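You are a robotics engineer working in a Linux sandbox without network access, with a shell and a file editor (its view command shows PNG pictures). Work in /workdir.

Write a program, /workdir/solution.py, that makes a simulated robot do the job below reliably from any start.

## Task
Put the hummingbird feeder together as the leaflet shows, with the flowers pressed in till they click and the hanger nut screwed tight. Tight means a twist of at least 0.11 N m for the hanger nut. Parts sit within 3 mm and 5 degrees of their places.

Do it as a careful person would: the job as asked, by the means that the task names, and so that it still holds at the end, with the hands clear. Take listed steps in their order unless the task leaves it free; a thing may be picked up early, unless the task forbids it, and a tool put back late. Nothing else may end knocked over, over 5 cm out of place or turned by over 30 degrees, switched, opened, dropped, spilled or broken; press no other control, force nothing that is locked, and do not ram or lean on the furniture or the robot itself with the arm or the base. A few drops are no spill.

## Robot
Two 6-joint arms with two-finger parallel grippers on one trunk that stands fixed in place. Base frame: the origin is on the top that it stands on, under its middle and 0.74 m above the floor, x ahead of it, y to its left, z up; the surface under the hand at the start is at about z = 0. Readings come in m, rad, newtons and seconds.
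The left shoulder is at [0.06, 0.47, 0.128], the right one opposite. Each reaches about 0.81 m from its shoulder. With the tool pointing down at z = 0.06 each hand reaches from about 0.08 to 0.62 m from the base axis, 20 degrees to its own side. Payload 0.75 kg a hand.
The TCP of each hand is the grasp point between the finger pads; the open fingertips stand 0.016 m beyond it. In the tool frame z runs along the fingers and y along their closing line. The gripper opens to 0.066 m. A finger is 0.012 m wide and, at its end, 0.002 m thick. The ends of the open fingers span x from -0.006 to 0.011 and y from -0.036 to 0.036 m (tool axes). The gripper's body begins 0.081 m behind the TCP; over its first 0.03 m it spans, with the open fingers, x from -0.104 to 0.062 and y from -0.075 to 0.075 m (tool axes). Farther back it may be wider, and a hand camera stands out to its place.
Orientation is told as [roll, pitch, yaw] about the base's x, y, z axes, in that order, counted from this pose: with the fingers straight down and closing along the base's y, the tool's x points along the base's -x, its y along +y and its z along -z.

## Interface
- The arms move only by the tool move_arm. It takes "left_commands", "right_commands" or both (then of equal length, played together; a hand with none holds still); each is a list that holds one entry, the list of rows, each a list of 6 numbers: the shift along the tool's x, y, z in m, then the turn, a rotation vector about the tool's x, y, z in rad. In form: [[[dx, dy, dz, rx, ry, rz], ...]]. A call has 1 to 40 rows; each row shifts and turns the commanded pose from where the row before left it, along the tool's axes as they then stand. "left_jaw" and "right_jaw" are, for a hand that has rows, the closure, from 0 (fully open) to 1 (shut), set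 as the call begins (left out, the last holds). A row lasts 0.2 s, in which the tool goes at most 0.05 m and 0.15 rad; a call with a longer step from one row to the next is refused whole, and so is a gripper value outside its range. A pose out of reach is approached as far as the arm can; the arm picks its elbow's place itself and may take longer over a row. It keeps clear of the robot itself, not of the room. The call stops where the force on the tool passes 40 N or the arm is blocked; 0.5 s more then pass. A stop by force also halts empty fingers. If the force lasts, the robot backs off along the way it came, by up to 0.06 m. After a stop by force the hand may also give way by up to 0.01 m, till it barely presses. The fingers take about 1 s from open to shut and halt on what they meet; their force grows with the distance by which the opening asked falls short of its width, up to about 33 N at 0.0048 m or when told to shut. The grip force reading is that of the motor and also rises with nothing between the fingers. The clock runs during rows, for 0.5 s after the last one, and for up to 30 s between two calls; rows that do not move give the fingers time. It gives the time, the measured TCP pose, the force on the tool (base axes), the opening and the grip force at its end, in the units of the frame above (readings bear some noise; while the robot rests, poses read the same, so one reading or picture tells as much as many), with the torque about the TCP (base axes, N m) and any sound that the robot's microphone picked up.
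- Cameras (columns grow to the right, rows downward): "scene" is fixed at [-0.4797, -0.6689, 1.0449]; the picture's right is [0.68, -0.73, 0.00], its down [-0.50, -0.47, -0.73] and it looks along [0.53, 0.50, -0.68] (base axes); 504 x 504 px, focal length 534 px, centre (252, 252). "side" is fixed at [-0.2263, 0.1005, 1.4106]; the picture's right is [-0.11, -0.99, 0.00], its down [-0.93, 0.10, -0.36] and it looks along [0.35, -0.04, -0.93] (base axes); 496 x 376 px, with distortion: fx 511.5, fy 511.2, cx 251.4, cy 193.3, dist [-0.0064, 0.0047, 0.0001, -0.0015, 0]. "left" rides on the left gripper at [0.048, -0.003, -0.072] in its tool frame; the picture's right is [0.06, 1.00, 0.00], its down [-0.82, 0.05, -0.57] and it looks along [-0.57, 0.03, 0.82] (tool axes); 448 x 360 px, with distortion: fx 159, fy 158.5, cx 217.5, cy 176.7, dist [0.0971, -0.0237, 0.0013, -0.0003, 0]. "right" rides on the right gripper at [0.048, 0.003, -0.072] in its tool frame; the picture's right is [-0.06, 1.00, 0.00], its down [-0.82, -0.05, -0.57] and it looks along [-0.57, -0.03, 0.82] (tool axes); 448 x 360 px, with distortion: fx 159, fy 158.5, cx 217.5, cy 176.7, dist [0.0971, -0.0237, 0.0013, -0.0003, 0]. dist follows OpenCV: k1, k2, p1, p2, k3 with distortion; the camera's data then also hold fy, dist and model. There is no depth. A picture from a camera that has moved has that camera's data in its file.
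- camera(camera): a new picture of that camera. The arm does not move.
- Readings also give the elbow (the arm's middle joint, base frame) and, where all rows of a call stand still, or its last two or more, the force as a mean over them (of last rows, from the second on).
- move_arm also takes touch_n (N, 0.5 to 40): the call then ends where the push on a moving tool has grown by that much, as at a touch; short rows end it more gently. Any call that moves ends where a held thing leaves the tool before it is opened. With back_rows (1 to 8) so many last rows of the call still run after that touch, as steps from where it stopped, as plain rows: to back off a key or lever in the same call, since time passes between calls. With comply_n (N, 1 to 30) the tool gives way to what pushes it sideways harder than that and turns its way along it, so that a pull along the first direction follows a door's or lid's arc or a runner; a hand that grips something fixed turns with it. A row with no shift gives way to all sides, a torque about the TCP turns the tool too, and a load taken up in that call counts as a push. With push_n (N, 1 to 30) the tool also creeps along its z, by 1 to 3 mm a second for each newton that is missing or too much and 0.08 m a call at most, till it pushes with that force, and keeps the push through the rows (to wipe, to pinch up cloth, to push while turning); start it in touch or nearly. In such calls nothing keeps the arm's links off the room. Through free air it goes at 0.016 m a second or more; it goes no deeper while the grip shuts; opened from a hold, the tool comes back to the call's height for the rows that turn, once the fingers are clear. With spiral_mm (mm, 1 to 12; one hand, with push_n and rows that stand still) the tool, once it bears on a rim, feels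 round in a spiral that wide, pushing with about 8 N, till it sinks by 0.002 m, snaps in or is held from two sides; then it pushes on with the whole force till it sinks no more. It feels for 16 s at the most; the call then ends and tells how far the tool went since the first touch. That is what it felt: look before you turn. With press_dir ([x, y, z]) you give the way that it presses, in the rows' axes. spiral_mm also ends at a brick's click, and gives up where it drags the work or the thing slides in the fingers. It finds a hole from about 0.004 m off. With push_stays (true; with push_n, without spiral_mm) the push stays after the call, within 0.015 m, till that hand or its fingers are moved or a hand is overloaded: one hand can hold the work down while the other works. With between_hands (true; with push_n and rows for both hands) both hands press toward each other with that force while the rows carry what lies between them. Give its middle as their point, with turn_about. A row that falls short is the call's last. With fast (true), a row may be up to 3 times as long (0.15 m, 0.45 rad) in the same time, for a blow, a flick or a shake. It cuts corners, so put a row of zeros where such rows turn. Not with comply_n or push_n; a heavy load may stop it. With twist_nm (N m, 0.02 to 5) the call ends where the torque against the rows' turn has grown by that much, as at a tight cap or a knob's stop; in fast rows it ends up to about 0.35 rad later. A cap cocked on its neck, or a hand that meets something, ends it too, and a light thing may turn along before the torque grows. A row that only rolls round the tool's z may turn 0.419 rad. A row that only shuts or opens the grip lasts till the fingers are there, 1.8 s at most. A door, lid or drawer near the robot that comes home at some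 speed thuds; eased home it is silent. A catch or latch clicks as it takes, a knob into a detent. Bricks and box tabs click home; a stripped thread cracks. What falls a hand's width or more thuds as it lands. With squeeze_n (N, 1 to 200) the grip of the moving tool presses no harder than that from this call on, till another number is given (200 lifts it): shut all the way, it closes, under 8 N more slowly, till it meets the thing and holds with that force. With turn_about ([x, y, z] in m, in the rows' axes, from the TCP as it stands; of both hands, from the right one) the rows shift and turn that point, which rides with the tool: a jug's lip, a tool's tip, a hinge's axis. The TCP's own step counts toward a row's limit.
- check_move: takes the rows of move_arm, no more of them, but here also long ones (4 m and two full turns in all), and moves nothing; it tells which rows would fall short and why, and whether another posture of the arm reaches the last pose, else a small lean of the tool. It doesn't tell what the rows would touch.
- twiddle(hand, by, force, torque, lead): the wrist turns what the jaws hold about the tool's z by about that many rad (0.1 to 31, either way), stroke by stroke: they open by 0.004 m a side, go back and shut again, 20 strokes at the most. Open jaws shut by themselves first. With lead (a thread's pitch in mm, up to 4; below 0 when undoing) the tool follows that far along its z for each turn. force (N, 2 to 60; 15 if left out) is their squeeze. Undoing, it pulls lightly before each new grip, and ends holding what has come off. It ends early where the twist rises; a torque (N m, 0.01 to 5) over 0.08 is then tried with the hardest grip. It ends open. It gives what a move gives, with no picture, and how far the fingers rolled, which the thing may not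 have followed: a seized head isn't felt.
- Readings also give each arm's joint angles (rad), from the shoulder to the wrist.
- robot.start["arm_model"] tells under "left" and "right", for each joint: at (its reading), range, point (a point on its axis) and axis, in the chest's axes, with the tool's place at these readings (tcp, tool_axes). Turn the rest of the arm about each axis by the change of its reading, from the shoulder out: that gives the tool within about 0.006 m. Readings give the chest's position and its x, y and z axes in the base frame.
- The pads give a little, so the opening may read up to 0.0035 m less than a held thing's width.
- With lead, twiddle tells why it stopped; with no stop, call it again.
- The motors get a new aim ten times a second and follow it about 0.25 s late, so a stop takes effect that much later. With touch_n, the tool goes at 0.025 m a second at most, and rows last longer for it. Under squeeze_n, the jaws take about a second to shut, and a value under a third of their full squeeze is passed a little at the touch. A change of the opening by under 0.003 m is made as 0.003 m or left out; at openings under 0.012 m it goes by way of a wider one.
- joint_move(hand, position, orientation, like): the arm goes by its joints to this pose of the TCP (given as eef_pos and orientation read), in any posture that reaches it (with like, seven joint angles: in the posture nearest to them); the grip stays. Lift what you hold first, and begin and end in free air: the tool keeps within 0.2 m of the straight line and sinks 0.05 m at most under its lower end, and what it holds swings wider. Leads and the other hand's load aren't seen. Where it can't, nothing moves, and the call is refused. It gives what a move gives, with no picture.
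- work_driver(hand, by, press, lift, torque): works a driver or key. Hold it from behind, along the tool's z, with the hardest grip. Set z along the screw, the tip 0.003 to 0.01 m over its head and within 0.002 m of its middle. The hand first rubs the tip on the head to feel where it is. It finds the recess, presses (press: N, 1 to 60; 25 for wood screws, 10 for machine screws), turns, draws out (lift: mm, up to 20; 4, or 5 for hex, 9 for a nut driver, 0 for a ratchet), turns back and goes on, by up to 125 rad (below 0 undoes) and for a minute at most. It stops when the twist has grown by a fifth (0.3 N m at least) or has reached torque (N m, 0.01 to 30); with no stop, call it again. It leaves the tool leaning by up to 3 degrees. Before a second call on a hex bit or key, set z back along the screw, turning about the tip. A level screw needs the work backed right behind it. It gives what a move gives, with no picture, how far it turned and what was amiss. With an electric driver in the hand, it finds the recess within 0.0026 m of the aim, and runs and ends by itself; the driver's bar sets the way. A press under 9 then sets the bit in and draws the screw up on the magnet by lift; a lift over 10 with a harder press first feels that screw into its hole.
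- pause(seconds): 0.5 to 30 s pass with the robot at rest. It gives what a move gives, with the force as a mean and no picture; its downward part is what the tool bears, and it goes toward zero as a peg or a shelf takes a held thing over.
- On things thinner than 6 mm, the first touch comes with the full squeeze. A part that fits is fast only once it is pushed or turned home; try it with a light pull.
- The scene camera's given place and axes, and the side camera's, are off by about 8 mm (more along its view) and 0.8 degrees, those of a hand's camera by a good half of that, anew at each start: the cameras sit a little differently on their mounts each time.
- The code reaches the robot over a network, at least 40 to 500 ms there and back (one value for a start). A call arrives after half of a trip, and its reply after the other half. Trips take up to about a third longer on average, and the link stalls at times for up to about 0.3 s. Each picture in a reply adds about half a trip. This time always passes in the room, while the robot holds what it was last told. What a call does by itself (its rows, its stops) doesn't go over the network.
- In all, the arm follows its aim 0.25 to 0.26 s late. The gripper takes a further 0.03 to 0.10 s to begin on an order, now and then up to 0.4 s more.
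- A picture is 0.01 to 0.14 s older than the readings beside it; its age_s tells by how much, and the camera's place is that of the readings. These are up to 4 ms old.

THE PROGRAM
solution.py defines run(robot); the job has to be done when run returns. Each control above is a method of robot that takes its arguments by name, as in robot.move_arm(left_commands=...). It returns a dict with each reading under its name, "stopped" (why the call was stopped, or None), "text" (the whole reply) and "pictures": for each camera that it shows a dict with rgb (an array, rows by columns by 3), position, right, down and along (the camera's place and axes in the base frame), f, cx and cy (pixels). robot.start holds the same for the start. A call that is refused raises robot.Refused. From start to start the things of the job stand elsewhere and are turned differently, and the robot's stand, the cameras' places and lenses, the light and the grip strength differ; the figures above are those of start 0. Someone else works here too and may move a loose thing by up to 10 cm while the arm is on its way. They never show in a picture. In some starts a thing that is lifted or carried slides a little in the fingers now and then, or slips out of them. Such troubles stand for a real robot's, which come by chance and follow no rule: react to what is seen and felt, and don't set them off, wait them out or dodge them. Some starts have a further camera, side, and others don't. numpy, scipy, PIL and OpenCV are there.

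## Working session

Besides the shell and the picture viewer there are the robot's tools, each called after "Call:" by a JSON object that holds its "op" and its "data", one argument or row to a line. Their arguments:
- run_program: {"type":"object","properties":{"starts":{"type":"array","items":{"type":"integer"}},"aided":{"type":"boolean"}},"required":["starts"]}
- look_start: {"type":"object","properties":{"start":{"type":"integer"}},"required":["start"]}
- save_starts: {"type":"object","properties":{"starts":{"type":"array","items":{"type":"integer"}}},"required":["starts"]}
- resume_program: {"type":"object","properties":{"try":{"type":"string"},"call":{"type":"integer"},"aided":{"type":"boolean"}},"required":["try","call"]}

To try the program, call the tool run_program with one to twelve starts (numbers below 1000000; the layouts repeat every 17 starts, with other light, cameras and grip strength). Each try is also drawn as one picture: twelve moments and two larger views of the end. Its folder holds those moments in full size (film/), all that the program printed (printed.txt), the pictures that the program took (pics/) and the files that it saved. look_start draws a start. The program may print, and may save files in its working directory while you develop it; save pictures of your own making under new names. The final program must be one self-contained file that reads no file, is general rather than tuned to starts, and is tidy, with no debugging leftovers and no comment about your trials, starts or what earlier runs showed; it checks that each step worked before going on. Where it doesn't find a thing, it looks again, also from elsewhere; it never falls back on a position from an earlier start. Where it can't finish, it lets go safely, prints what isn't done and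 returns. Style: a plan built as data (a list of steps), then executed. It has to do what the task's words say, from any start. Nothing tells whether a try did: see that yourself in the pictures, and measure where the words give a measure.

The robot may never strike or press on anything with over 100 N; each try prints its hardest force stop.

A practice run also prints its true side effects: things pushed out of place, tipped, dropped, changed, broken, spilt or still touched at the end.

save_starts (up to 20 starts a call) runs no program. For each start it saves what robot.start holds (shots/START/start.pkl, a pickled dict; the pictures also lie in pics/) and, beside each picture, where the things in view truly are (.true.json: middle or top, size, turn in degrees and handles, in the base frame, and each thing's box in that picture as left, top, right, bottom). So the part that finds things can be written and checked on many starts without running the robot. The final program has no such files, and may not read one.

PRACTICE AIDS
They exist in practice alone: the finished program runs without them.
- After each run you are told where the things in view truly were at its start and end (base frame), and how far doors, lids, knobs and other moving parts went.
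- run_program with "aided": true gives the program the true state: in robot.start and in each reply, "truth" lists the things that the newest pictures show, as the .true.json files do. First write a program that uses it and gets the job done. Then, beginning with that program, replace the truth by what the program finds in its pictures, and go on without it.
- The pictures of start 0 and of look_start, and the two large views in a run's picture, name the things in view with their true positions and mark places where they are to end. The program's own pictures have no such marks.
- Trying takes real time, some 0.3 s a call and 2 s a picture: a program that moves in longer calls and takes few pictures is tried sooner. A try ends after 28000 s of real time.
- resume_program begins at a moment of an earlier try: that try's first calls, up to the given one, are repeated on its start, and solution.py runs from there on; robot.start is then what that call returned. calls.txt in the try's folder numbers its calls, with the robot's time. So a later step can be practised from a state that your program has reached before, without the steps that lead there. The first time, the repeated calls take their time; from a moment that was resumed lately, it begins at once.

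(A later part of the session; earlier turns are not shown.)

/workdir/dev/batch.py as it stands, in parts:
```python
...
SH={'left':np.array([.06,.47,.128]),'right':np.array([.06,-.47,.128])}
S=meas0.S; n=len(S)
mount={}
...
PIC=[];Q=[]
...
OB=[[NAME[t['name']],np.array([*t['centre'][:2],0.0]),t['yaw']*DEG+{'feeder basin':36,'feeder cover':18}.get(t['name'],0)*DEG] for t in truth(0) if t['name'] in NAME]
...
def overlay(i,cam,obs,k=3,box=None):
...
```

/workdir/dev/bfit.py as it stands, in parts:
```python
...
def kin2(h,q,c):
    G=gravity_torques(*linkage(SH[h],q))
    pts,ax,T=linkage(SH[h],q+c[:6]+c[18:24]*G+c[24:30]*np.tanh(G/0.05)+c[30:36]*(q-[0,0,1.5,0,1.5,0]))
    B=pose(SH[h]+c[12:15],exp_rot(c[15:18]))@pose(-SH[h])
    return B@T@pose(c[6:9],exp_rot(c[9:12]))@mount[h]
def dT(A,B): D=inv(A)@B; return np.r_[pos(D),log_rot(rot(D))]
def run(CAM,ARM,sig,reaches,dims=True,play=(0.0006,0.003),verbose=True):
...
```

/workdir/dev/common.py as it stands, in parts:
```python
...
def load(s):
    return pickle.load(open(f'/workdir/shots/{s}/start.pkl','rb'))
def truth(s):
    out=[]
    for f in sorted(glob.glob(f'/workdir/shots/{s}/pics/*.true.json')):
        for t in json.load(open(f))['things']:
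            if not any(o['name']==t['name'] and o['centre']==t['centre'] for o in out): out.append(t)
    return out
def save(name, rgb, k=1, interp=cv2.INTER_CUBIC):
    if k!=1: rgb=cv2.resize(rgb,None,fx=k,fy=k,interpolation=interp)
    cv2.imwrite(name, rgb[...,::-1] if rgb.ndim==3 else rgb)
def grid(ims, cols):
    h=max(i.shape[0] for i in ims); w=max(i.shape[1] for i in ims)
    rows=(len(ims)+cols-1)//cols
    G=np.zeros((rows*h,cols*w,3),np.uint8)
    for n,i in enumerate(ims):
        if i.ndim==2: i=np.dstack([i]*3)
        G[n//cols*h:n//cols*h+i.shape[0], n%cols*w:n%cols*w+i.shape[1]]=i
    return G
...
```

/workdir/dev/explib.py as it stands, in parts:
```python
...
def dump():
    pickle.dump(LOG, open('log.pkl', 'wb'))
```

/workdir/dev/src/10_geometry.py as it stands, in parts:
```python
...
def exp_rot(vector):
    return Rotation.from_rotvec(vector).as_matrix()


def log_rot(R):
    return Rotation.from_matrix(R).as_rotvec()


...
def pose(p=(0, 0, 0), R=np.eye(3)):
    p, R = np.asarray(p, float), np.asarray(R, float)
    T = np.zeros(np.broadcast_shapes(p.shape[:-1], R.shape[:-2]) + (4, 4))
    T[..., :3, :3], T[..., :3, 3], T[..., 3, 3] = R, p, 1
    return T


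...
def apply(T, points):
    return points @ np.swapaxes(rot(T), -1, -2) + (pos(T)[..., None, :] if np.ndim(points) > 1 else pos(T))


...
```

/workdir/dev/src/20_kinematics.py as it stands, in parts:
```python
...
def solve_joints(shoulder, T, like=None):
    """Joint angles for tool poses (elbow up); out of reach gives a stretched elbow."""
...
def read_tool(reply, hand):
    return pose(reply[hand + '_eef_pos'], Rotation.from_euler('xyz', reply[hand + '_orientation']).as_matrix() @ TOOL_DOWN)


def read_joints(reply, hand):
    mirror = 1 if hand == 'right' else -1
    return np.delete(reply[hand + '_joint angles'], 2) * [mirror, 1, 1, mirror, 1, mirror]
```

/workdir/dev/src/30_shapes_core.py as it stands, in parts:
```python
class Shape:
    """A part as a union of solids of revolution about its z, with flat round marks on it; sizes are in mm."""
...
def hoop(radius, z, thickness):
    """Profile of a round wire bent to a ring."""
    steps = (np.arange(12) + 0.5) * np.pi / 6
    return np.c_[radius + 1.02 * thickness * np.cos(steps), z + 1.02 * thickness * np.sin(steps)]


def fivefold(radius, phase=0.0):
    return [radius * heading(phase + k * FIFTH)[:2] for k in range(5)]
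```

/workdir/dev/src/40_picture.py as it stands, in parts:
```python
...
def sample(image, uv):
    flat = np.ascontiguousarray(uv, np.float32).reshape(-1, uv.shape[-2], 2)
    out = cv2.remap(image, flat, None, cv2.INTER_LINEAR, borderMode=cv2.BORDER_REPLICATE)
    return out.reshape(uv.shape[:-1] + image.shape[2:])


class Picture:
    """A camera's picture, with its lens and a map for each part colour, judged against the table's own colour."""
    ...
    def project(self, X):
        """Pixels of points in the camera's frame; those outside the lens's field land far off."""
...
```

View /workdir/dev/g1.png

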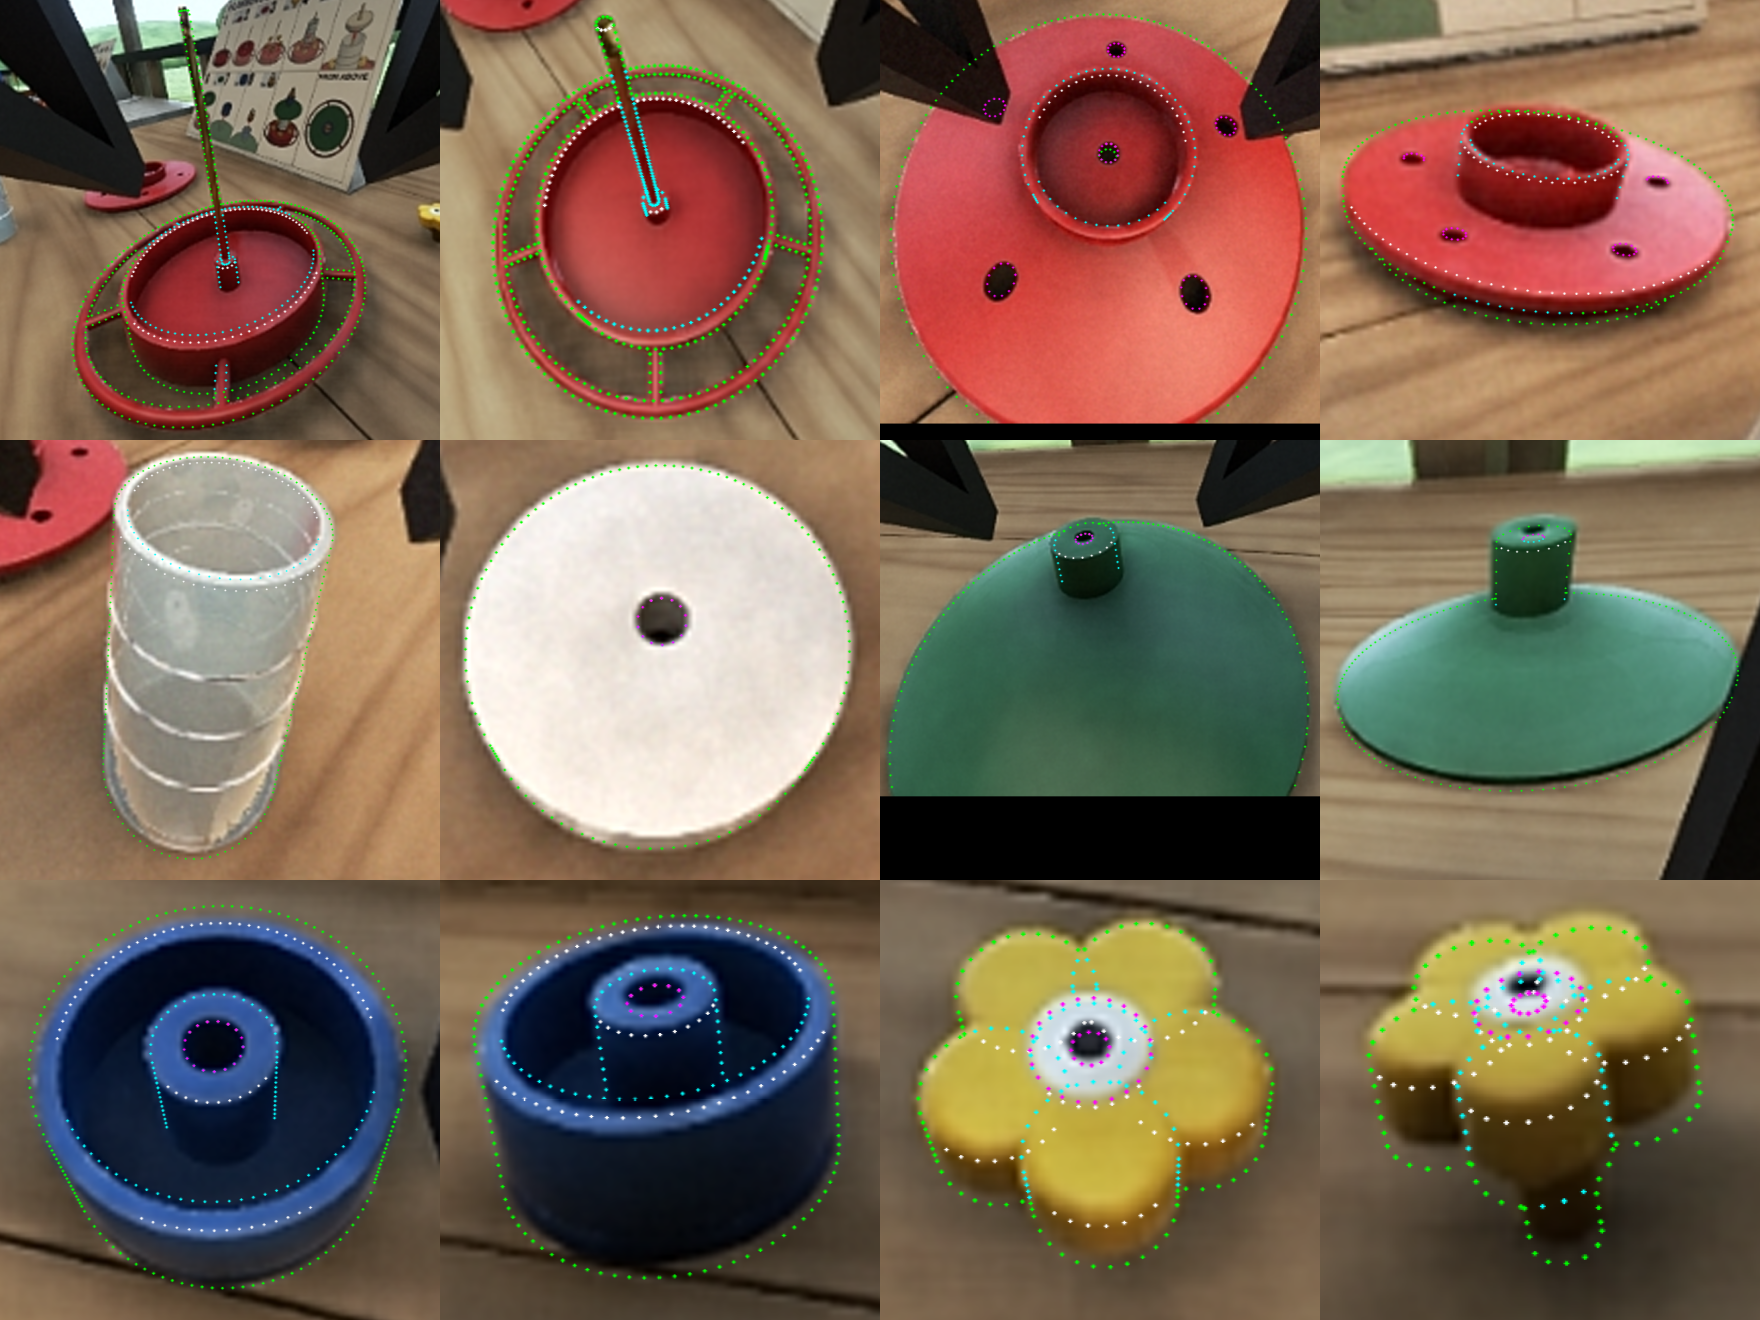

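```bash
cd /workdir/dev; cat > src/31_shapes.py <<'EOF'
MIDDLE = (0, 0)
SHAPES = {
    'basin': Shape(RED, [
        (MIDDLE, [(0, 0.5), (67.2, 0.5), (67.5, 28), (64, 28), (64, 4), (7.6, 4), (7.6, 21.5), (5.5, 24), (0, 24)], RED),
        (MIDDLE, hoop(89.7, 18.3, 3), RED),
        (MIDDLE, [(0, 24), (2.8, 24), (2.8, 194.6), (0, 194.6)], BRASS)],
        bars=[(*a, 18.3, *b, 18.3, 2.7) for a, b in zip(fivefold(71), fivefold(84))]),
    'cover': Shape(RED, [
        (MIDDLE, [(3.8, 8), (58, 8), (58, 0.5), (63, 0.5), (63, 8), (68.8, 8), (68.6, 13), (28.3, 13.5), (28, 26.7), (26, 27),
                  (26, 13.5), (3.8, 13.5)], RED)],
        marks=[(*c, 13.5, 4.25) for c in fivefold(48)] + [(0, 0, 13.5, 3.8)]),
    'tube': Shape(CLEAR, [(MIDDLE, [(22, 0.5), (25, 0.5), (25, 85), (22, 85)], CLEAR)]),
    'stopper': Shape(WHITE, [(MIDDLE, [(3.6, 0), (21.5, 0), (21.5, 8), (27, 8), (27, 17), (3.6, 17)], WHITE)],
                     marks=[(0, 0, 17, 3.6)]),
    'shade': Shape(GREEN, [(MIDDLE, [(3.6, 15), (12, 15), (75, 0.5), (75, 3), (45, 14.5), (13.3, 22), (13.3, 41), (3.6, 41)], GREEN)],
                   marks=[(0, 0, 41, 3.6)]),
    'moat': Shape(BLUE, [(MIDDLE, [(3.6, 0), (21.4, 0), (21.8, 19.7), (19, 19.7), (19, 3), (7.5, 3), (7.6, 22), (3.6, 22)], BLUE)],
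                  marks=[(0, 0, 22, 3.6)]),
    'flower': Shape(YELLOW, [(c, [(0, 16.5), (5.6, 16.5), (5.6, 24), (0, 24)], YELLOW) for c in fivefold(7.9)] + [
        (MIDDLE, [(0, 1), (3.4, 1), (3.4, 16.6), (6, 16.6), (6, 23.5), (0, 23.5)], YELLOW)],
        marks=[(0, 0, 25, 1.6)]),
    'nut': Shape(BRASS, [(MIDDLE, [(0, 0), (14, 0), (14, 15), (10, 19), (0, 19)], BRASS)]),
}
EOF
cat > bfit2.py <<'EOF'
from bfit import *
import bfit
CAM,ARM,ob=pickle.load(open('bfit.pkl','rb'))
for a,b in zip(OB,ob): a[1:]=b[1:]
FIX.update({('basin',23,'z'),('tube',2,'z'),('cover',8,'z'),('stopper',200,'z'),('shade',200,'z'),('moat',200,'z'),('flower',200,'z')})
sig=np.r_[[.06]*6,[.005]*3,[.012]*3,[.003]*3,[.005]*3,[.003]*6,[1e-6]*12]
run(CAM,ARM,sig,[5,5,4,4,3,3,2,2],play=(0.0004,0.002))
pickle.dump((CAM,ARM,OB),open('bfit2.pkl','wb'))
print()
for i in range(n):
    r=dT(kin2(S[i][1],Q[i],ARM[S[i][1]]),CAM[i])*1e3
    if abs(r[:3]).max()>1 or abs(r[3:]).max()>4: print(i,S[i][1],np.round(r,1),np.round(Q[i],2))
g=lambda i,j,k=6: overlay(i,CAM[i],[OB[j]],k,440)
save('g1.png',grid([g(30,0,3),g(27,0,3),g(8,1,3),g(12,1),g(14,2),g(12,3),g(26,4,3),g(15,4),g(21,5),g(23,5),g(15,10),g(17,10)],4))
EOF
OMP_NUM_THREADS=2 python3 bfit2.py
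```

```text
0 5 {'basin': (67, 0.38), 'cover': (33, 0.26), 'flower': (95, 0.73), 'tube': (23, 0.63), 'stopper': (12, 0.28), 'shade': (23, 0.64), 'moat': (17, 0.39)} kin rms [0.27 1.03 1.03 4.5  1.22 2.12]
1 5 {'basin': (67, 0.35), 'cover': (33, 0.26), 'flower': (94, 0.58), 'tube': (23, 0.31), 'stopper': (12, 0.15), 'shade': (23, 0.23), 'moat': (17, 0.37)} kin rms [0.26 0.99 1.03 4.46 1.24 2.02]
2 4 {'basin': (67, 0.34), 'cover': (33, 0.26), 'flower': (94, 0.49), 'tube': (23, 0.3), 'stopper': (12, 0.15), 'shade': (23, 0.21), 'moat': (17, 0.34)} kin rms [0.26 1.   0.95 4.22 1.21 2.  ]
3 4 {'basin': (67, 0.32), 'cover': (33, 0.25), 'flower': (94, 0.45), 'tube': (23, 0.28), 'stopper': (12, 0.14), 'shade': (23, 0.19), 'moat': (17, 0.33)} kin rms [0.25 0.99 0.91 4.15 1.17 1.96]
4 3 {'basin': (67, 0.31), 'cover': (33, 0.25), 'flower': (94, 0.38), 'tube': (23, 0.27), 'stopper': (12, 0.14), 'shade': (23, 0.17), 'moat': (17, 0.31)} kin rms [0.25 0.98 0.9  4.16 1.05 1.82]
5 3 {'basin': (67, 0.28), 'cover': (33, 0.24), 'flower': (94, 0.35), 'tube': (23, 0.26), 'stopper': (12, 0.13), 'shade': (23, 0.17), 'moat': (17, 0.27)} kin rms [0.24 0.96 0.9  4.18 1.01 1.7 ]
6 2 {'basin': (67, 0.26), 'cover': (33, 0.23), 'flower': (94, 0.31), 'tube': (23, 0.26), 'stopper': (12, 0.13), 'shade': (23, 0.16), 'moat': (17, 0.23)} kin rms [0.23 0.95 0.89 4.18 0.89 1.48]
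7 2 {'basin': (67, 0.24), 'cover': (33, 0.22), 'flower': (94, 0.29), 'tube': (23, 0.25), 'stopper': (12, 0.12), 'shade': (23, 0.16), 'moat': (17, 0.21)} kin rms [0.23 0.94 0.89 4.18 0.84 1.34]
left off [ 23.2   1.    0.8 -70.6  12.7 -12.8] +- [ 5.   1.5  3.1  0.4  0.7 11.8]
left mount [-3.7  1.5  2.6  2.5  1.5 -0.5] +- [ 0.1  0.1  0.3  0.4  0.5 11.8]
left base [ 0.8  2.3  0.1 -4.6 -2.4  0.2] +- [0.4 0.3 0.4 1.1 1.  5. ]
left flex [ 0.   0.1 -0.9 -0.2 -0.8 -0.4] +- [3.  0.1 0.9 1.8 1.9 2.9]
right off [-28.2  -8.1   2.2  93.3 -20.4   1.1] +- [ 5.   1.8  2.   0.4  0.6 11.8]
right mount [-2.1 -2.3 -1.6  5.6  2.8  0. ] +- [ 0.1  0.1  0.3  0.5  0.5 11.8]
right base [-4.5 -4.8 -1.4  8.4  1.4 -0.2] +- [0.3 0.3 0.4 1.  0.9 5. ]
right flex [ 0.   0.3 -0.6 -1.8 -0.7 -0.2] +- [3.  0.1 0.6 1.7 1.8 2.9]
('basin', 1) [67.2  0.5] r -1.14(0.13) z +1.38(0.25) w 0.77 n 66
('basin', 2) [67.5 28. ] r +0.47(0.06) z -0.93(0.15) w 0.80 n 67
('basin', 3) [64. 28.] r -0.07(0.06) z -1.25(0.15) w 0.83 n 67
('basin', 6) [ 7.6 21.5] r +0.23(0.48) z -2.04(1.10) w 0.67 n 62
('basin', 9) [92.7 19.1] r +0.11(0.14) z -1.43(0.44) w 0.79 n 67
('basin', 10) [91.9 20.5] r +1.47(0.33) z -3.41(0.38) w 0.81 n 66
('basin', 13) [87.5 20.5] r +0.67(0.48) z -0.75(0.56) w 0.70 n 37
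('basin', 14) [86.7 19.1] r -0.23(0.15) z -2.05(0.49) w 0.73 n 64
('basin', 15) [86.7 17.5] r -0.06(0.15) z -1.14(0.47) w 0.72 n 67
('basin', 16) [87.5 16.1] r -0.39(0.46) z -0.87(0.57) w 0.75 n 65
('basin', 19) [91.9 16.1] r -0.28(0.46) z -1.58(0.55) w 0.77 n 37
('basin', 20) [92.7 17.5] r +0.31(0.14) z -0.50(0.48) w 0.80 n 63
('basin', 23) [  2.8 194.6] r -0.60(0.24) z -0.16(0.16) w 0.46 n 49
('basin', 101) [67.4 14.2] r +0.01(0.12) w 0.78 n 67
('basin', 105) [ 7.6 12.8] r +0.15(0.11) w 0.84 n 64
('basin', 122) [  2.8 109.3] r +0.02(0.04) w 0.43 n 65
('basin', 300) [ 2.7 18.3] r +0.20(0.06) z -1.04(0.18) w 0.80 n 279
('cover', 0) [3.8 8. ] r +0.22(0.26) z +3.45(1.03) w 0.65 n 17
('cover', 3) [63.   0.5] r +1.15(0.70) z +2.03(0.69) w 0.76 n 7
('cover', 5) [68.8  8. ] r -0.15(0.11) z -0.73(0.25) w 0.85 n 29
('cover', 6) [68.6 13. ] r -0.17(0.06) z -0.67(0.14) w 0.76 n 33
('cover', 8) [28.  26.7] r -0.56(0.06) z -0.56(0.13) w 0.86 n 31
('cover', 9) [26. 27.] r +0.33(0.06) z +0.42(0.17) w 0.86 n 31
('cover', 11) [ 3.8 13.5] r +0.09(0.11) z -0.45(0.28) w 0.76 n 29
('cover', 105) [68.7 10.5] r -0.43(0.21) w 0.86 n 25
('cover', 107) [28.2 20.1] r -0.19(0.12) w 0.82 n 30
('cover', 200) [ 4.2 13.5] r +0.01(0.04) z -0.54(0.15) R -0.02(0.06) w 0.86 n 138
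('cover', 205) [ 3.8 13.5] r +0.07(0.08) z -0.52(0.25) R +0.00(2.00) w 0.85 n 29
('flower', 1) [ 5.6 16.5] r +0.09(0.09) z +0.34(0.16) R -0.51(0.11) w 0.85 n 325
('flower', 2) [ 5.6 24. ] r +0.04(0.04) z +0.58(0.14) R +0.02(0.06) w 0.46 n 461
('flower', 21) [3.4 1. ] r -0.20(0.13) z +0.37(0.22) w 0.84 n 59
('flower', 24) [ 6.  23.5] r +3.39(0.19) z -1.58(0.21) w 0.15 n 93
('flower', 101) [ 5.6 20.2] r +0.28(0.06) R -0.30(0.08) w 0.81 n 401
('flower', 121) [3.4 8.8] r +0.19(0.07) w 0.81 n 41
('flower', 200) [ 1.6 25. ] r +1.81(1.12) z -0.03(0.20) R +0.00(2.00) w 0.01 n 9
('moat', 1) [21.4  0. ] r -0.50(0.13) z -0.99(0.35) w 0.77 n 16
('moat', 2) [21.8 19.7] r +0.07(0.05) z -0.48(0.17) w 0.86 n 17
('moat', 3) [19.  19.7] r -0.01(0.05) z -0.52(0.18) w 0.68 n 17
('moat', 6) [ 7.6 22. ] r +0.28(0.07) z +0.22(0.20) w 0.83 n 15
('moat', 7) [ 3.6 22. ] r +0.08(0.08) z +0.19(0.22) w 0.79 n 15
('moat', 101) [21.6  9.8] r -0.13(0.06) w 0.90 n 17
('moat', 105) [ 7.6 12.5] r -0.20(0.08) w 0.71 n 15
('moat', 200) [ 3.6 22. ] r +0.06(0.06) z +0.11(0.15) R +0.00(2.00) w 0.87 n 15
('shade', 2) [75.   0.5] r +0.25(0.11) z +0.61(0.18) w 0.77 n 21
('shade', 3) [75.  3.] r +0.08(0.10) z +0.29(0.22) w 0.66 n 23
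('shade', 6) [13.3 41. ] r +0.49(0.08) z +0.27(0.19) w 0.66 n 21
('shade', 7) [ 3.6 41. ] r -0.11(0.18) z +0.62(0.24) w 0.42 n 21
('shade', 102) [75.   1.8] r -0.01(0.34) w 0.96 n 1
('shade', 103) [60.   8.8] r -0.79(0.26) w 0.61 n 7
('shade', 104) [29.2 18.2] r -0.65(0.34) w 0.80 n 2
('shade', 105) [13.3 31.5] r +0.30(0.08) w 0.80 n 22
('shade', 200) [ 3.6 41. ] r +0.07(0.08) z +0.24(0.16) R +0.00(2.00) w 0.74 n 21
('stopper', 0) [3.6 0. ] r +0.34(0.25) z +0.86(1.80) w 0.82 n 2
('stopper', 3) [27.  8.] r -0.01(0.08) z -0.56(0.34) w 0.80 n 11
('stopper', 4) [27. 17.] r +0.07(0.05) z +0.18(0.19) w 0.76 n 12
('stopper', 5) [ 3.6 17. ] r -0.04(0.14) z -0.06(0.45) w 0.29 n 9
('stopper', 103) [27.  12.5] r +0.10(0.08) w 0.81 n 11
('stopper', 200) [ 3.6 17. ] r +0.03(0.05) z +0.10(0.17) R +0.00(2.00) w 0.86 n 9
('tube', 0) [22.   0.5] r -0.24(0.21) z +1.37(0.88) w 0.80 n 11
('tube', 1) [25.   0.5] r -0.52(0.12) z +0.59(0.40) w 0.72 n 21
('tube', 2) [25. 85.] r -0.06(0.04) z +0.41(0.13) w 0.85 n 22
('tube', 3) [22. 85.] r -0.01(0.04) z +0.44(0.14) w 0.84 n 22
('tube', 101) [25.  42.8] r +0.26(0.03) w 0.89 n 23
basin [-0.31  0.28] -0.0; cover [ 0.24 -0.1 ] 0.5; tube [-0.56 -0.51] -0.9; stopper [0.26 0.11] -0.6; shade [-0.17 -0.22] -2.9; moat [-0.21  0.07] 1.4; flower [0.29 0.07] -0.1; flower [0.07 0.23] -0.3; flower [ 0.06 -0.09] 0.3; flower [0.19 0.19] 0.3; flower [0.17 0.  ] -0.2; 
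20 right [ 0.2  0.5  0.  -4.8  1.5  0.8] [ 0.01 -0.73  2.89  0.52  0.48 -0.79]
23 right [ 0.  -0.8 -0.  -4.2 -0.4 -8.1] [ 1.66 -0.31  2.65 -0.87  0.79  1.91]
27 right [  2.    9.4  -8.7 -41.    0.7   7.2] [ 0.98  0.82  0.24  0.    2.08 -0.02]
28 right [-0.2 -0.7 -0.2  5.5 -1.2  1.1] [ 0.98  0.06  1.66  0.01  0.75 -0.02]
```

```bash
cd /workdir/dev; cat > t3.py <<'EOF'
from bfit import *
CAM,ARM,ob=pickle.load(open('bfit2.pkl','rb'))
for i,s in enumerate(S): print(i,s[0],s[1],s[3][s[1]+'_grip_width'],end=' | ')
ims=[]
for h,i in (('right',23),('left',12)):
    c=ARM[h]; M=pose(c[6:9],exp_rot(c[9:12]))@mount[h]; w=S[i][3][h+'_grip_width']/2
    av=np.median([s[2]['rgb'] for s in S if s[1]==h and s[3][h+'_grip_width']>0.065],0).astype(np.float32)
    ims.append(cv2.resize(np.clip(255*(av/255)**0.5,0,255).astype(np.uint8),(800,643)))
    for sg in (1,):
        x,z=np.meshgrid(np.arange(-40,40,0.125),np.arange(-75,25,0.125),indexing='ij'); X=np.stack([x,0*x+sg*w*1e3,z],-1)*1e-3
        im=sample(av,PIC[i].project(apply(inv(M),X))); im=np.clip(255*(im/255)**0.5,0,255).astype(np.uint8)
        im[::80,::4]=(0,255,0); im[::4,40::80]=(0,255,0); im[320,::2]=(255,0,0); im[::2,600]=(255,0,0); ims.append(im)
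save('g1.png',grid(ims,2))
EOF
python3 t3.py; ls ../runs/00*/pics | head -5; ls ../runs/002_start0/pics ../runs/003_start0/pics | tr '\n' ' ' | cut -c1-1500
```

```text
0 leaf left 0.066 | 1 leaf left 0.066 | 2 leaf left 0.066 | 3 leaf left 0.066 | 4 leaf left 0.066 | 5 leaf left 0.066 | 6 leaf left 0.066 | 7 leaf left 0.066 | 8 cover left 0.066 | 9 cover left 0.066 | 10 tube left 0.066 | 11 tube left 0.066 | 12 stopper left 0.066 | 13 stopper left 0.066 | 14 tube left 0.066 | 15 flower right 0.066 | 16 flower right 0.066 | 17 flower right 0.066 | 18 nut right 0.066 | 19 nut right 0.066 | 20 nut right 0.066 | 21 moat right 0.066 | 22 moat right 0.066 | 23 moat right 0.066 | 24 shade right 0.066 | 25 shade right 0.066 | 26 shade right 0.066 | 27 rod right 0.066 | 28 rod right 0.066 | 29 basin right 0.066 | 30 basin right 0.066 | 31 cal left 0.066 | 32 cal left 0.066 | 33 cal left 0.066 | 34 cal left 0.066 | 35 cal left 0.066 | 36 cal left 0.066 | 37 cal left 0.066 | 38 cal left 0.066 | 39 cal left 0.066 | 40 cal left 0.066 | 41 cal left 0.066 | 42 cal left 0.066 | 43 cal left 0.066 | 44 cal left 0.066 | 45 cal left 0.066 | 46 cal left 0.066 | 47 cal left 0.066 | 48 cal left 0.066 | 49 cal left 0.066 | 50 cal left 0.066 | 51 cal left 0.066 | 52 cal left 0.066 | 53 cal left 0.066 | 54 cal left 0.066 | 55 cal left 0.066 | 56 cal left 0.066 | 57 cal left 0.066 | 58 cal left 0.066 | 59 cal left 0.066 | 60 cal left 0.066 | 61 cal left 0.066 | 62 cal left 0.066 | 63 cal left 0.066 | 64 cal left 0.066 | 65 cal left 0.066 | 66 cal left 0.066 | 67 cal right 0.066 | 68 cal right 0.066 | 69 cal right 0.066 | 70 cal right 0.066 | 71 cal right 0.066 | 72 cal right 0.066 | 73 cal right 0.066 | 74 cal right 0.066 | 75 cal right 0.066 | 76 cal right 0.066 | 77 cal right 0.066 | 78 cal right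 0.066 | 79 cal right 0.066 | 80 cal right 0.066 | 81 cal right 0.066 | 82 cal right 0.066 | 83 cal right 0.066 | 84 cal right 0.066 | 85 cal right 0.066 | 86 cal right 0.066 | 87 cal right 0.066 | 88 cal right 0.066 | 89 cal right 0.066 | 90 cal right 0.066 | 91 cal right 0.066 | 92 cal right 0.066 | 93 cal right 0.066 | 94 cal right 0.066 | 95 cal right 0.066 | 96 cal right 0.066 | 97 cal right 0.066 | 98 cal right 0.066 | 99 cal right 0.066 | 100 cal right 0.066 | 101 cal right 0.066 | 102 cal right 0.066 | ../runs/002_start0/pics:
000_left.json
000_left.png
000_right.json
000_right.png
../runs/002_start0/pics: 000_left.json 000_left.png 000_right.json 000_right.png 000_scene.json 000_scene.png 000_side.json 000_side.png 005_left.json 005_left.png 008_left.json 008_left.png 010_left.json 010_left.png 012_left.json 012_left.png 014_left.json 014_left.png 017_left.json 017_left.png  ../runs/003_start0/pics: 000_left.json 000_left.png 000_right.json 000_right.png 000_scene.json 000_scene.png 000_side.json 000_side.png 003_left.json 003_left.png 005_left.json 005_left.png 008_left.json 008_left.png 010_left.json 010_left.png 012_left.json 012_left.png 014_left.json 014_left.png 017_left.json 017_left.png 019_left.json 019_left.png 024_left.json 024_left.png 026_left.json 026_left.png 031_left.json 031_left.png 033_left.json 033_left.png 037_left.json 037_left.png 040_left.json 040_left.png 043_left.json 043_left.png 048_right.json 048_right.png 050_right.json 050_right.png 052_right.json 052_right.png 057_right.json 057_right.png 059_right.json 059_right.png 062_right.json 062_right.png 066_right.json 066_right.png 069_right.json 069_right.png 071_right.json 071_right.png 076_right.json 076_right.png 078_right.json 078_right.png 080_right.json 080_right.png 085_right.json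 085_right.png 088_right.json 088_right.png 090_right.json 090_right.png 092_right.json 092_right.png 
```

View /workdir/dev/g1.png

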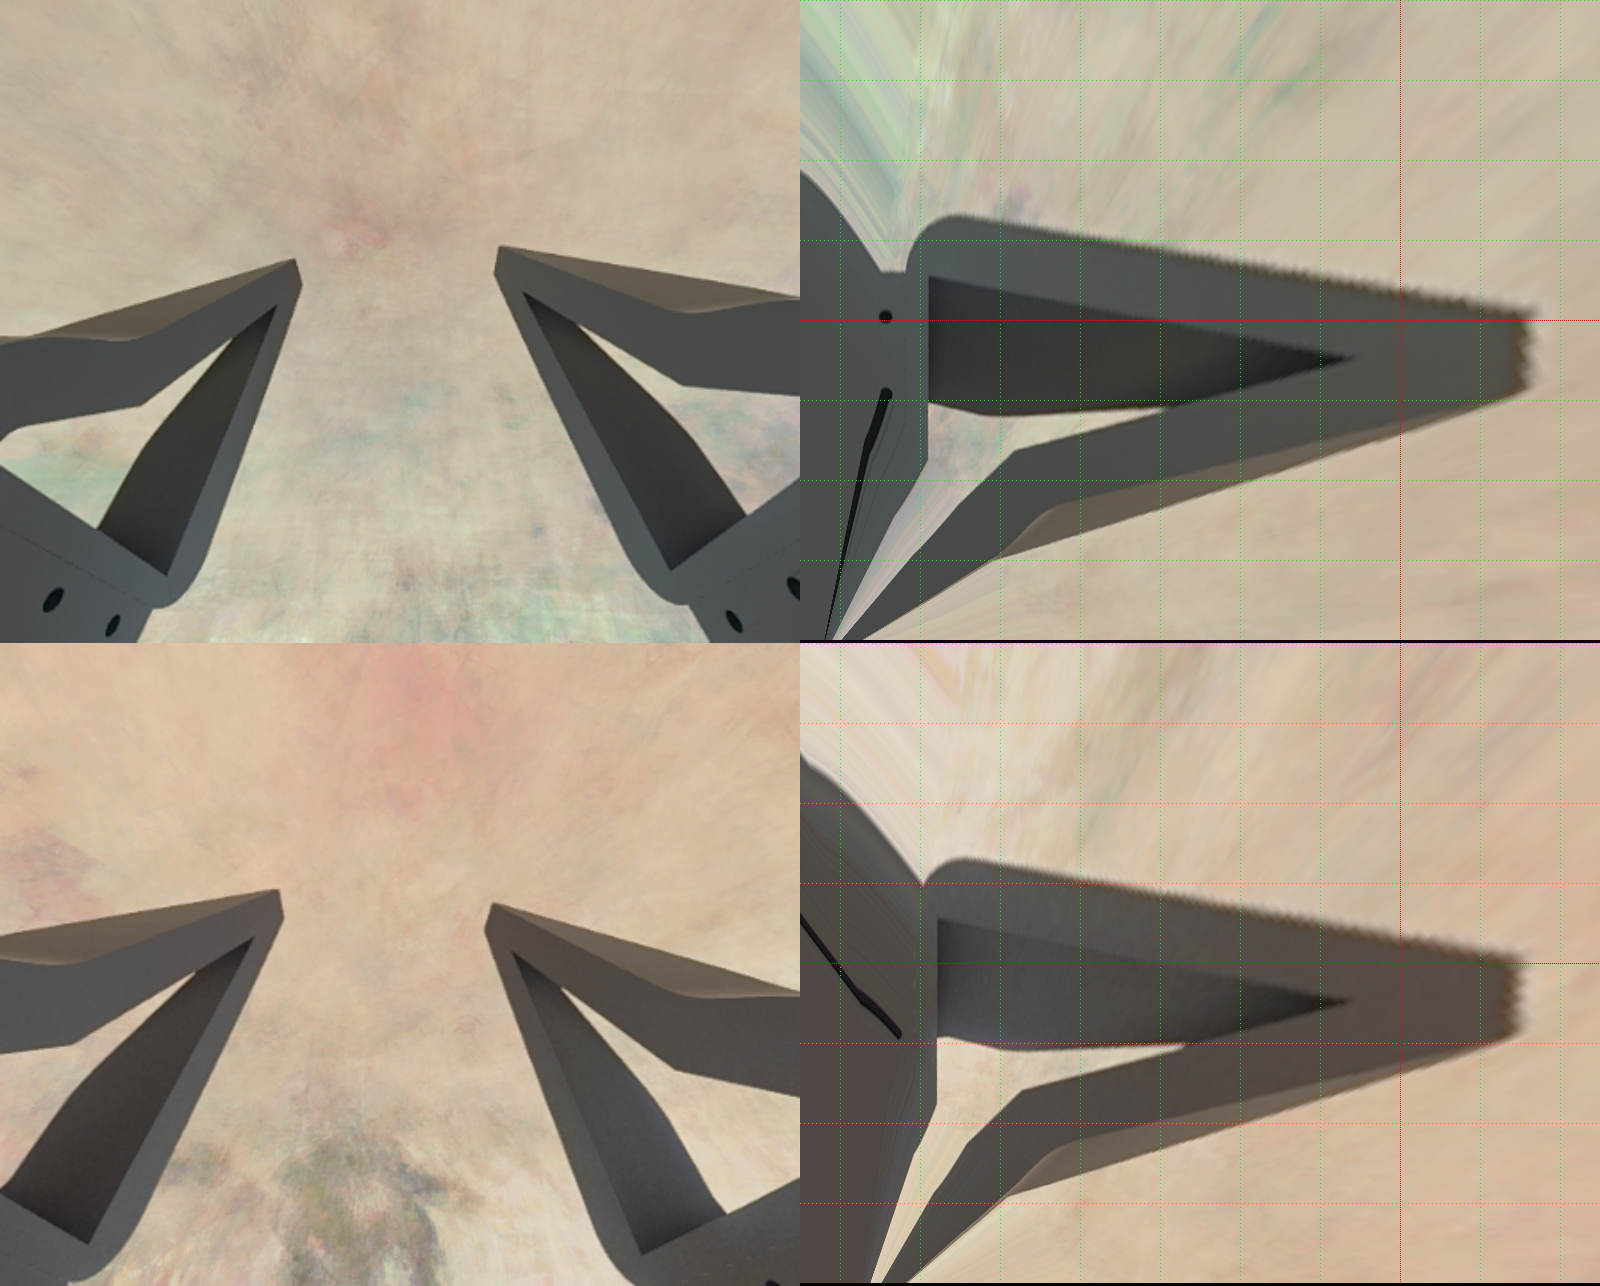

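```bash
cd /workdir/dev; cat > t3.py <<'EOF'
from bfit import *
CAM,ARM,ob=pickle.load(open('bfit2.pkl','rb'))
t=[t for t in truth(0) if t['name']=='hanger nut'][0]; print(t)
ims=[]
for i in (18,19,20,17):
    u=PIC[i].project(apply(inv(CAM[i]),np.array(t['centre']))); print(u,np.linalg.norm(pos(CAM[i])-t['centre']))
    im=cv2.getRectSubPix(S[i][2]['rgb'],(100,100),tuple(map(float,u))); ims.append(cv2.resize(im,(450,450),interpolation=cv2.INTER_CUBIC)[::-1,::-1])
for i in (2,3,4,5): ims.append(cv2.resize(S[i][2]['rgb'],(450,362)))
save('g1.png',grid(ims,4))
for h in SH:
    M=np.array([inv(read_tool(load(s),h))@Picture(load(s)['pictures'][h]).told for s in range(37)])
    print(h,pos(M).mean(0)*1e3,pos(M).std(0)*1e3,log_rot(rot(M)).mean(0),log_rot(rot(M)).std(0)*1e3, pos(mount[h])*1e3, log_rot(rot(mount[h])))
    M=np.array([inv(read_tool(s[3],h))@Picture(s[2]).told for s in S if s[1]==h]); print(pos(M).std(0)*1e3,log_rot(rot(M)).std(0)*1e3)
print({k:v for k,v in S[5][2].items() if k!='rgb'}); print(S[5][3]['text'])
EOF
python3 t3.py
```

```text
{'name': 'hanger nut', 'centre': [0.278, -0.418, 0.014], 'size': [0.028, 0.028, 0.037], 'yaw': -64.0, 'tilt': 90, 'foot_top_z': [0.0, 0.028]}
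[210.6323 149.9657] 0.09842543080680152
[205.5776 145.9093] 0.12273846374210622
[217.9334 110.0849] 0.1304803124367867
[-118.233     3.4799] 0.12666174215713122
left [ 47.46    -2.8776 -71.074 ] [0.748  0.8224 0.2589] [-0.4898 -0.4612  1.4595] [0.9429 0.8764 0.7191] [ 47.3541  -2.3654 -70.783 ] [-0.4896 -0.462   1.4589]
[0.6389 0.6122 0.3878] [1.3418 1.7653 1.1966]
right [ 47.4812   2.8447 -71.2003] [0.4058 0.4409 0.2056] [-0.4687 -0.4977  1.5746] [1.1508 1.053  0.8505] [ 47.4877   2.5846 -71.1404] [-0.4683 -0.498   1.5746]
[0.501  0.3474 0.7176] [2.226  2.29   1.2236]
{'position': array([0.4226, 0.2087, 0.1054]), 'right': array([-0.0368,  0.9973, -0.0629]), 'down': array([-0.0485,  0.061 ,  0.997 ]), 'along': array([0.9981, 0.0399, 0.0461]), 'f': 159.0, 'cx': 217.5, 'cy': 176.7, 'fy': 158.5, 'dist': array([ 0.0971, -0.0237,  0.0013, -0.0003,  0.    ]), 'model': 'radial', 'age_s': 0.013}
time: 10.2
left_eef_pos: [0.5077, 0.2113, 0.1081]
left_orientation: [-0.022, -1.005, 0.026]
left_force: [1.3, -0.9, 2.3]
left_ft_torque: [0.03, 0.03, 0.04]
left_grip_width: 0.066
left_grip_force: 0.1
left_joint angles: [0.747, 0.29, 0.0, 1.939, -1.492, 0.611, 1.948]
left_elbow: [0.165, 0.373, 0.399]
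right_eef_pos: [0.3349, -0.1113, 0.2503]
right_orientation: [-0.014, 0.012, 0.01]
right_force: [0.5, 0.6, 1.0]
right_ft_torque: [-0.07, -0.05, -0.03]
right_grip_width: 0.066
right_grip_force: 0.0
right_joint angles: [0.916, 0.363, 0.0, 0.998, 0.002, 1.799, 0.906]
right_elbow: [0.1592, -0.3413, 0.3871]
left joints allow a turn about the tool's z of: [4.887, -1.047]
chest position: [-0.0001, 0.0002, 0.1279]
chest axes: [[1.0, 0.0, 0.0], [0.0, 1.0, 0.0], [0.0, 0.0, 1.0]]
```

View /workdir/dev/g1.png

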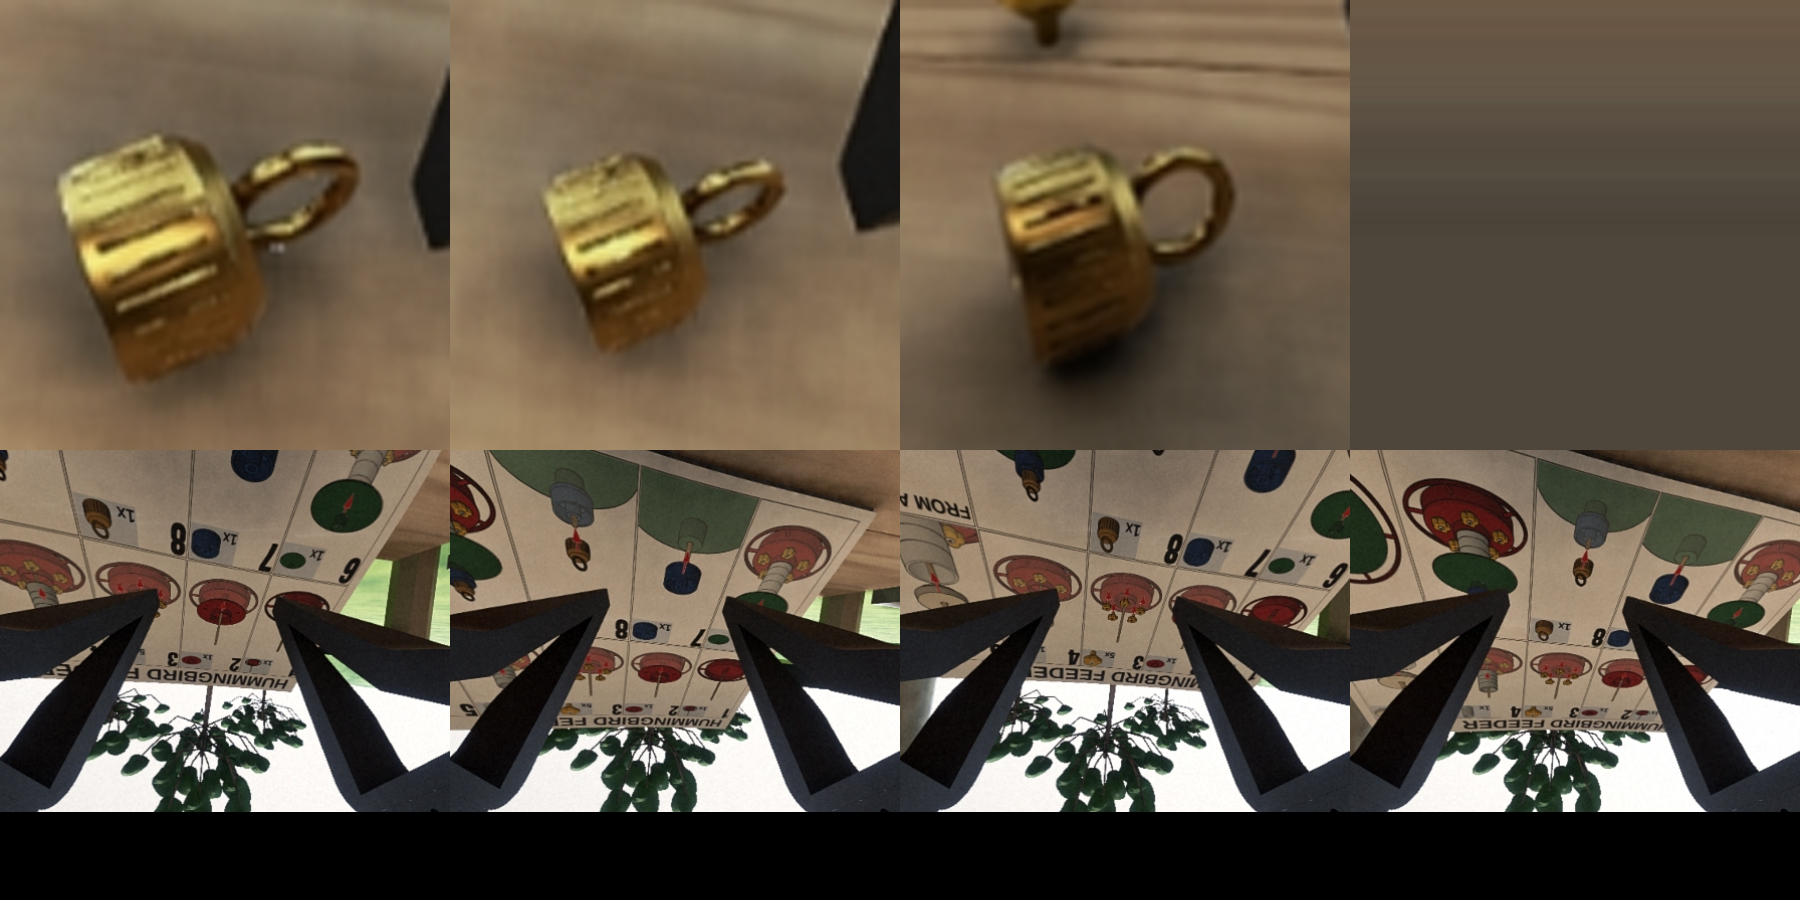

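```bash
cd /workdir/dev; cat > t3.py <<'EOF'
from bfit import *
CAM,ARM,ob=pickle.load(open('bfit2.pkl','rb'))
for a,b in zip(OB,ob): a[1:]=b[1:]
sig=np.r_[[.06]*6,[.005]*3,[.012]*3,[.003]*3,[.005]*3,[.003]*6,[1e-6]*12]
run(CAM,ARM,sig,[3,2,2,2],play=(0.0015,0.006),verbose=False)
out=[]
for i in range(n):
    h=S[i][1]; qe=solve_joints(SH[h],read_tool(S[i][3],h),Q[i]); qj=read_joints(S[i][3],h)
    if i<31 or Q[i][2]<.5: continue
    tgt=np.array([.361,.019,.02]); f=lambda q: apply(kin2(h,q,ARM[h])@inv(CAM[i]),tgt)-tgt
    out.append(np.r_[f(Q[i]),f(qe),f(qj),qe-Q[i],qj-qe]*1e3)
out=np.array(out)
for a in (out[:36],out[36:]):
    print('told',a[:,:3].std(0),'eef',a[:,3:6].std(0),'joints',a[:,6:9].std(0)); print(' eef-told',a[:,9:15].std(0),a[:,9:15].mean(0),' j-eef',a[:,15:].std(0))
print(np.round(out[:14,9:15],1))
EOF
python3 t3.py; grep -n "def run" -A40 ../solution.py | head -60
```

```text
0 3 {'basin': (67, 0.55), 'cover': (33, 0.35), 'flower': (94, 0.43), 'tube': (23, 0.33), 'stopper': (12, 0.18), 'shade': (23, 0.26), 'moat': (17, 0.28)} kin rms [0.36 0.99 0.93 4.24 1.33 2.02]
1 2 {'basin': (67, 0.29), 'cover': (33, 0.22), 'flower': (94, 0.3), 'tube': (23, 0.24), 'stopper': (12, 0.12), 'shade': (23, 0.16), 'moat': (17, 0.22)} kin rms [0.36 1.   0.93 4.18 1.32 1.99]
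2 2 {'basin': (67, 0.25), 'cover': (33, 0.21), 'flower': (93, 0.28), 'tube': (23, 0.22), 'stopper': (12, 0.11), 'shade': (23, 0.15), 'moat': (17, 0.21)} kin rms [0.36 0.99 0.93 4.17 1.3  1.94]
3 2 {'basin': (67, 0.24), 'cover': (33, 0.21), 'flower': (93, 0.28), 'tube': (23, 0.21), 'stopper': (12, 0.12), 'shade': (23, 0.15), 'moat': (17, 0.21)} kin rms [0.36 1.   0.93 4.16 1.28 1.88]
told [0.3871 0.3494 0.4807] eef [0.4439 0.4851 0.619 ] joints [0.571  0.439  0.6927]
 eef-told [2.7931 2.7829 2.6397 2.822  2.4172 3.4553] [-2.6765 -1.336   1.0673  1.5713 -0.8806 -2.6387]  j-eef [0.9008 0.7896 1.0685 1.2312 1.1518 1.491 ]
told [0.656  0.4196 0.4963] eef [0.7149 0.3672 0.6094] joints [0.7546 0.5201 0.7754]
 eef-told [0.8894 1.5153 1.7727 1.5434 1.2464 1.4886] [ 0.9928 -1.0332  0.6302 -0.0158 -1.3198  0.6786]  j-eef [0.7949 0.7592 1.0608 1.1858 0.9875 1.018 ]
[[ -1.9   0.7  -0.8  -1.8   3.7  -0. ]
 [ -3.3  -7.4   4.7  -0.8  -2.9  -2.3]
 [ -1.9  -2.8   5.3   2.1  -2.8  -1.4]
 [-11.8  -1.2   1.5  14.1  -0.3 -17.1]
 [ -3.9  -4.2   3.9   2.1  -3.4  -4.5]
 [ -1.6  -2.6   5.3   1.1  -2.6  -2. ]
 [  0.5  -3.    0.7   0.1  -0.3   1.7]
 [ -0.3  -0.8  -0.7   0.3   2.6  -0.8]
 [ -1.   -1.8   0.2  -0.2   1.5  -0.5]
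 [ -1.2  -2.1   2.8  -0.3  -0.4  -2.2]
 [ -3.5  -7.8   5.6  -1.4  -4.8  -2.8]
 [ -1.2  -1.3   2.5   1.3  -2.1  -2. ]
 [ -2.5  -5.5   3.8   2.   -2.6  -1.4]
 [ -1.1   1.8  -3.7  -0.9   3.7   0.9]]
79:def run(robot):
80-    L, Rr = Arm(robot, 'left'), Arm(robot, 'right')
81-    rng = np.random.default_rng(1)
82-    try:
83-        # friction: single joints in small steps
84-        A = Rr
85-        base = ik('right', np.array([0.33, -0.2, 0.15]), rpy(0, -0.3, 0.8))
86-        jgo(A, base, 'base')
87-        for j in range(6):
88-            a = base.copy()
89-            for d in [0.03] + [0.002] * 3 + [-0.004] * 7 + [-0.002] * 2 + [0.01, 0.01, 0.01]:
90-                a[j] += d; jgo(A, a, 'f%d %.3f' % (j, d))
91-            jgo(A, base, 'base')
92-        for jaw in (0, 0.3, 0.6, 0.8, 1.0, 0):
93-            A.send([[0] * 6] * 4, jaw, 'jaw'); A.shot('jaw'); print(jaw, A.r['right_grip_width'], A.r['right_grip_force'])
94-        jgo(Rr, ik('right', np.array([0.25, -0.45, 0.25]), rpy(0, 0, 0.1)), 'park')
95-        tg = np.array([0.361, 0.019, 0.03])
96-        for A, sg in ((L, 1), (Rr, -1)):
97-            h = A.hand; poses = []
98-            while len(poses) < 36:
99-                p = np.array([rng.uniform(0.15, 0.45), sg * rng.uniform(0.0, 0.35), rng.uniform(0.13, 0.33)])
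100-                if np.hypot(*(p - tg)[:2]) < 0.17 and p[2] < 0.25: continue
101-                R = Rz(rng.uniform(-np.pi, np.pi)) @ rpy(0, -rng.uniform(0, 1.1), 0) @ Rz(rng.uniform(-np.pi, np.pi))
102-                a = ik(h, p, R)
103-                if a is None or a[2] < 0.5 or abs(a[3]) > 1.5 or not 0.35 < a[4] < 2.05 or abs(a[5]) > 2.85: continue
104-                v = R.T @ (tg - p) - [0.048, 0, -0.072]; v /= np.linalg.norm(v)
105-                if v @ [-0.25, 0, 0.97] < 0.88: continue
106-                if min((p + R @ [x, y, z])[2] for x, y, z in ((-.104, 0, -.1), (.06, 0, -.08), (0, .075, -.08), (0, -.075, -.08))) < 0.14: continue
107-                poses.append(a)
108-            poses.sort(key=lambda a: a[5])
109-            for a in poses:
110-                a0 = getattr(A, 'ca', None)
111-                if a0 is not None:
112-                    for b in (a0, a):
113-                        p, R = fk(h, b); c = b.copy(); c[1] -= 0.3 if p[2] < 0.27 else 0.0
114-                        jgo(A, c, 'via')
115-                jgo(A, a, 'cal'); A.shot('cal')
116-            c = a.copy(); c[1] -= 0.3; jgo(A, c, 'via')
117-            jgo(A, ik(h, np.array([0.25, sg * 0.45, 0.25]), rpy(0, 0, 0.1)), 'park')
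118-    finally:
119-        dump()
```

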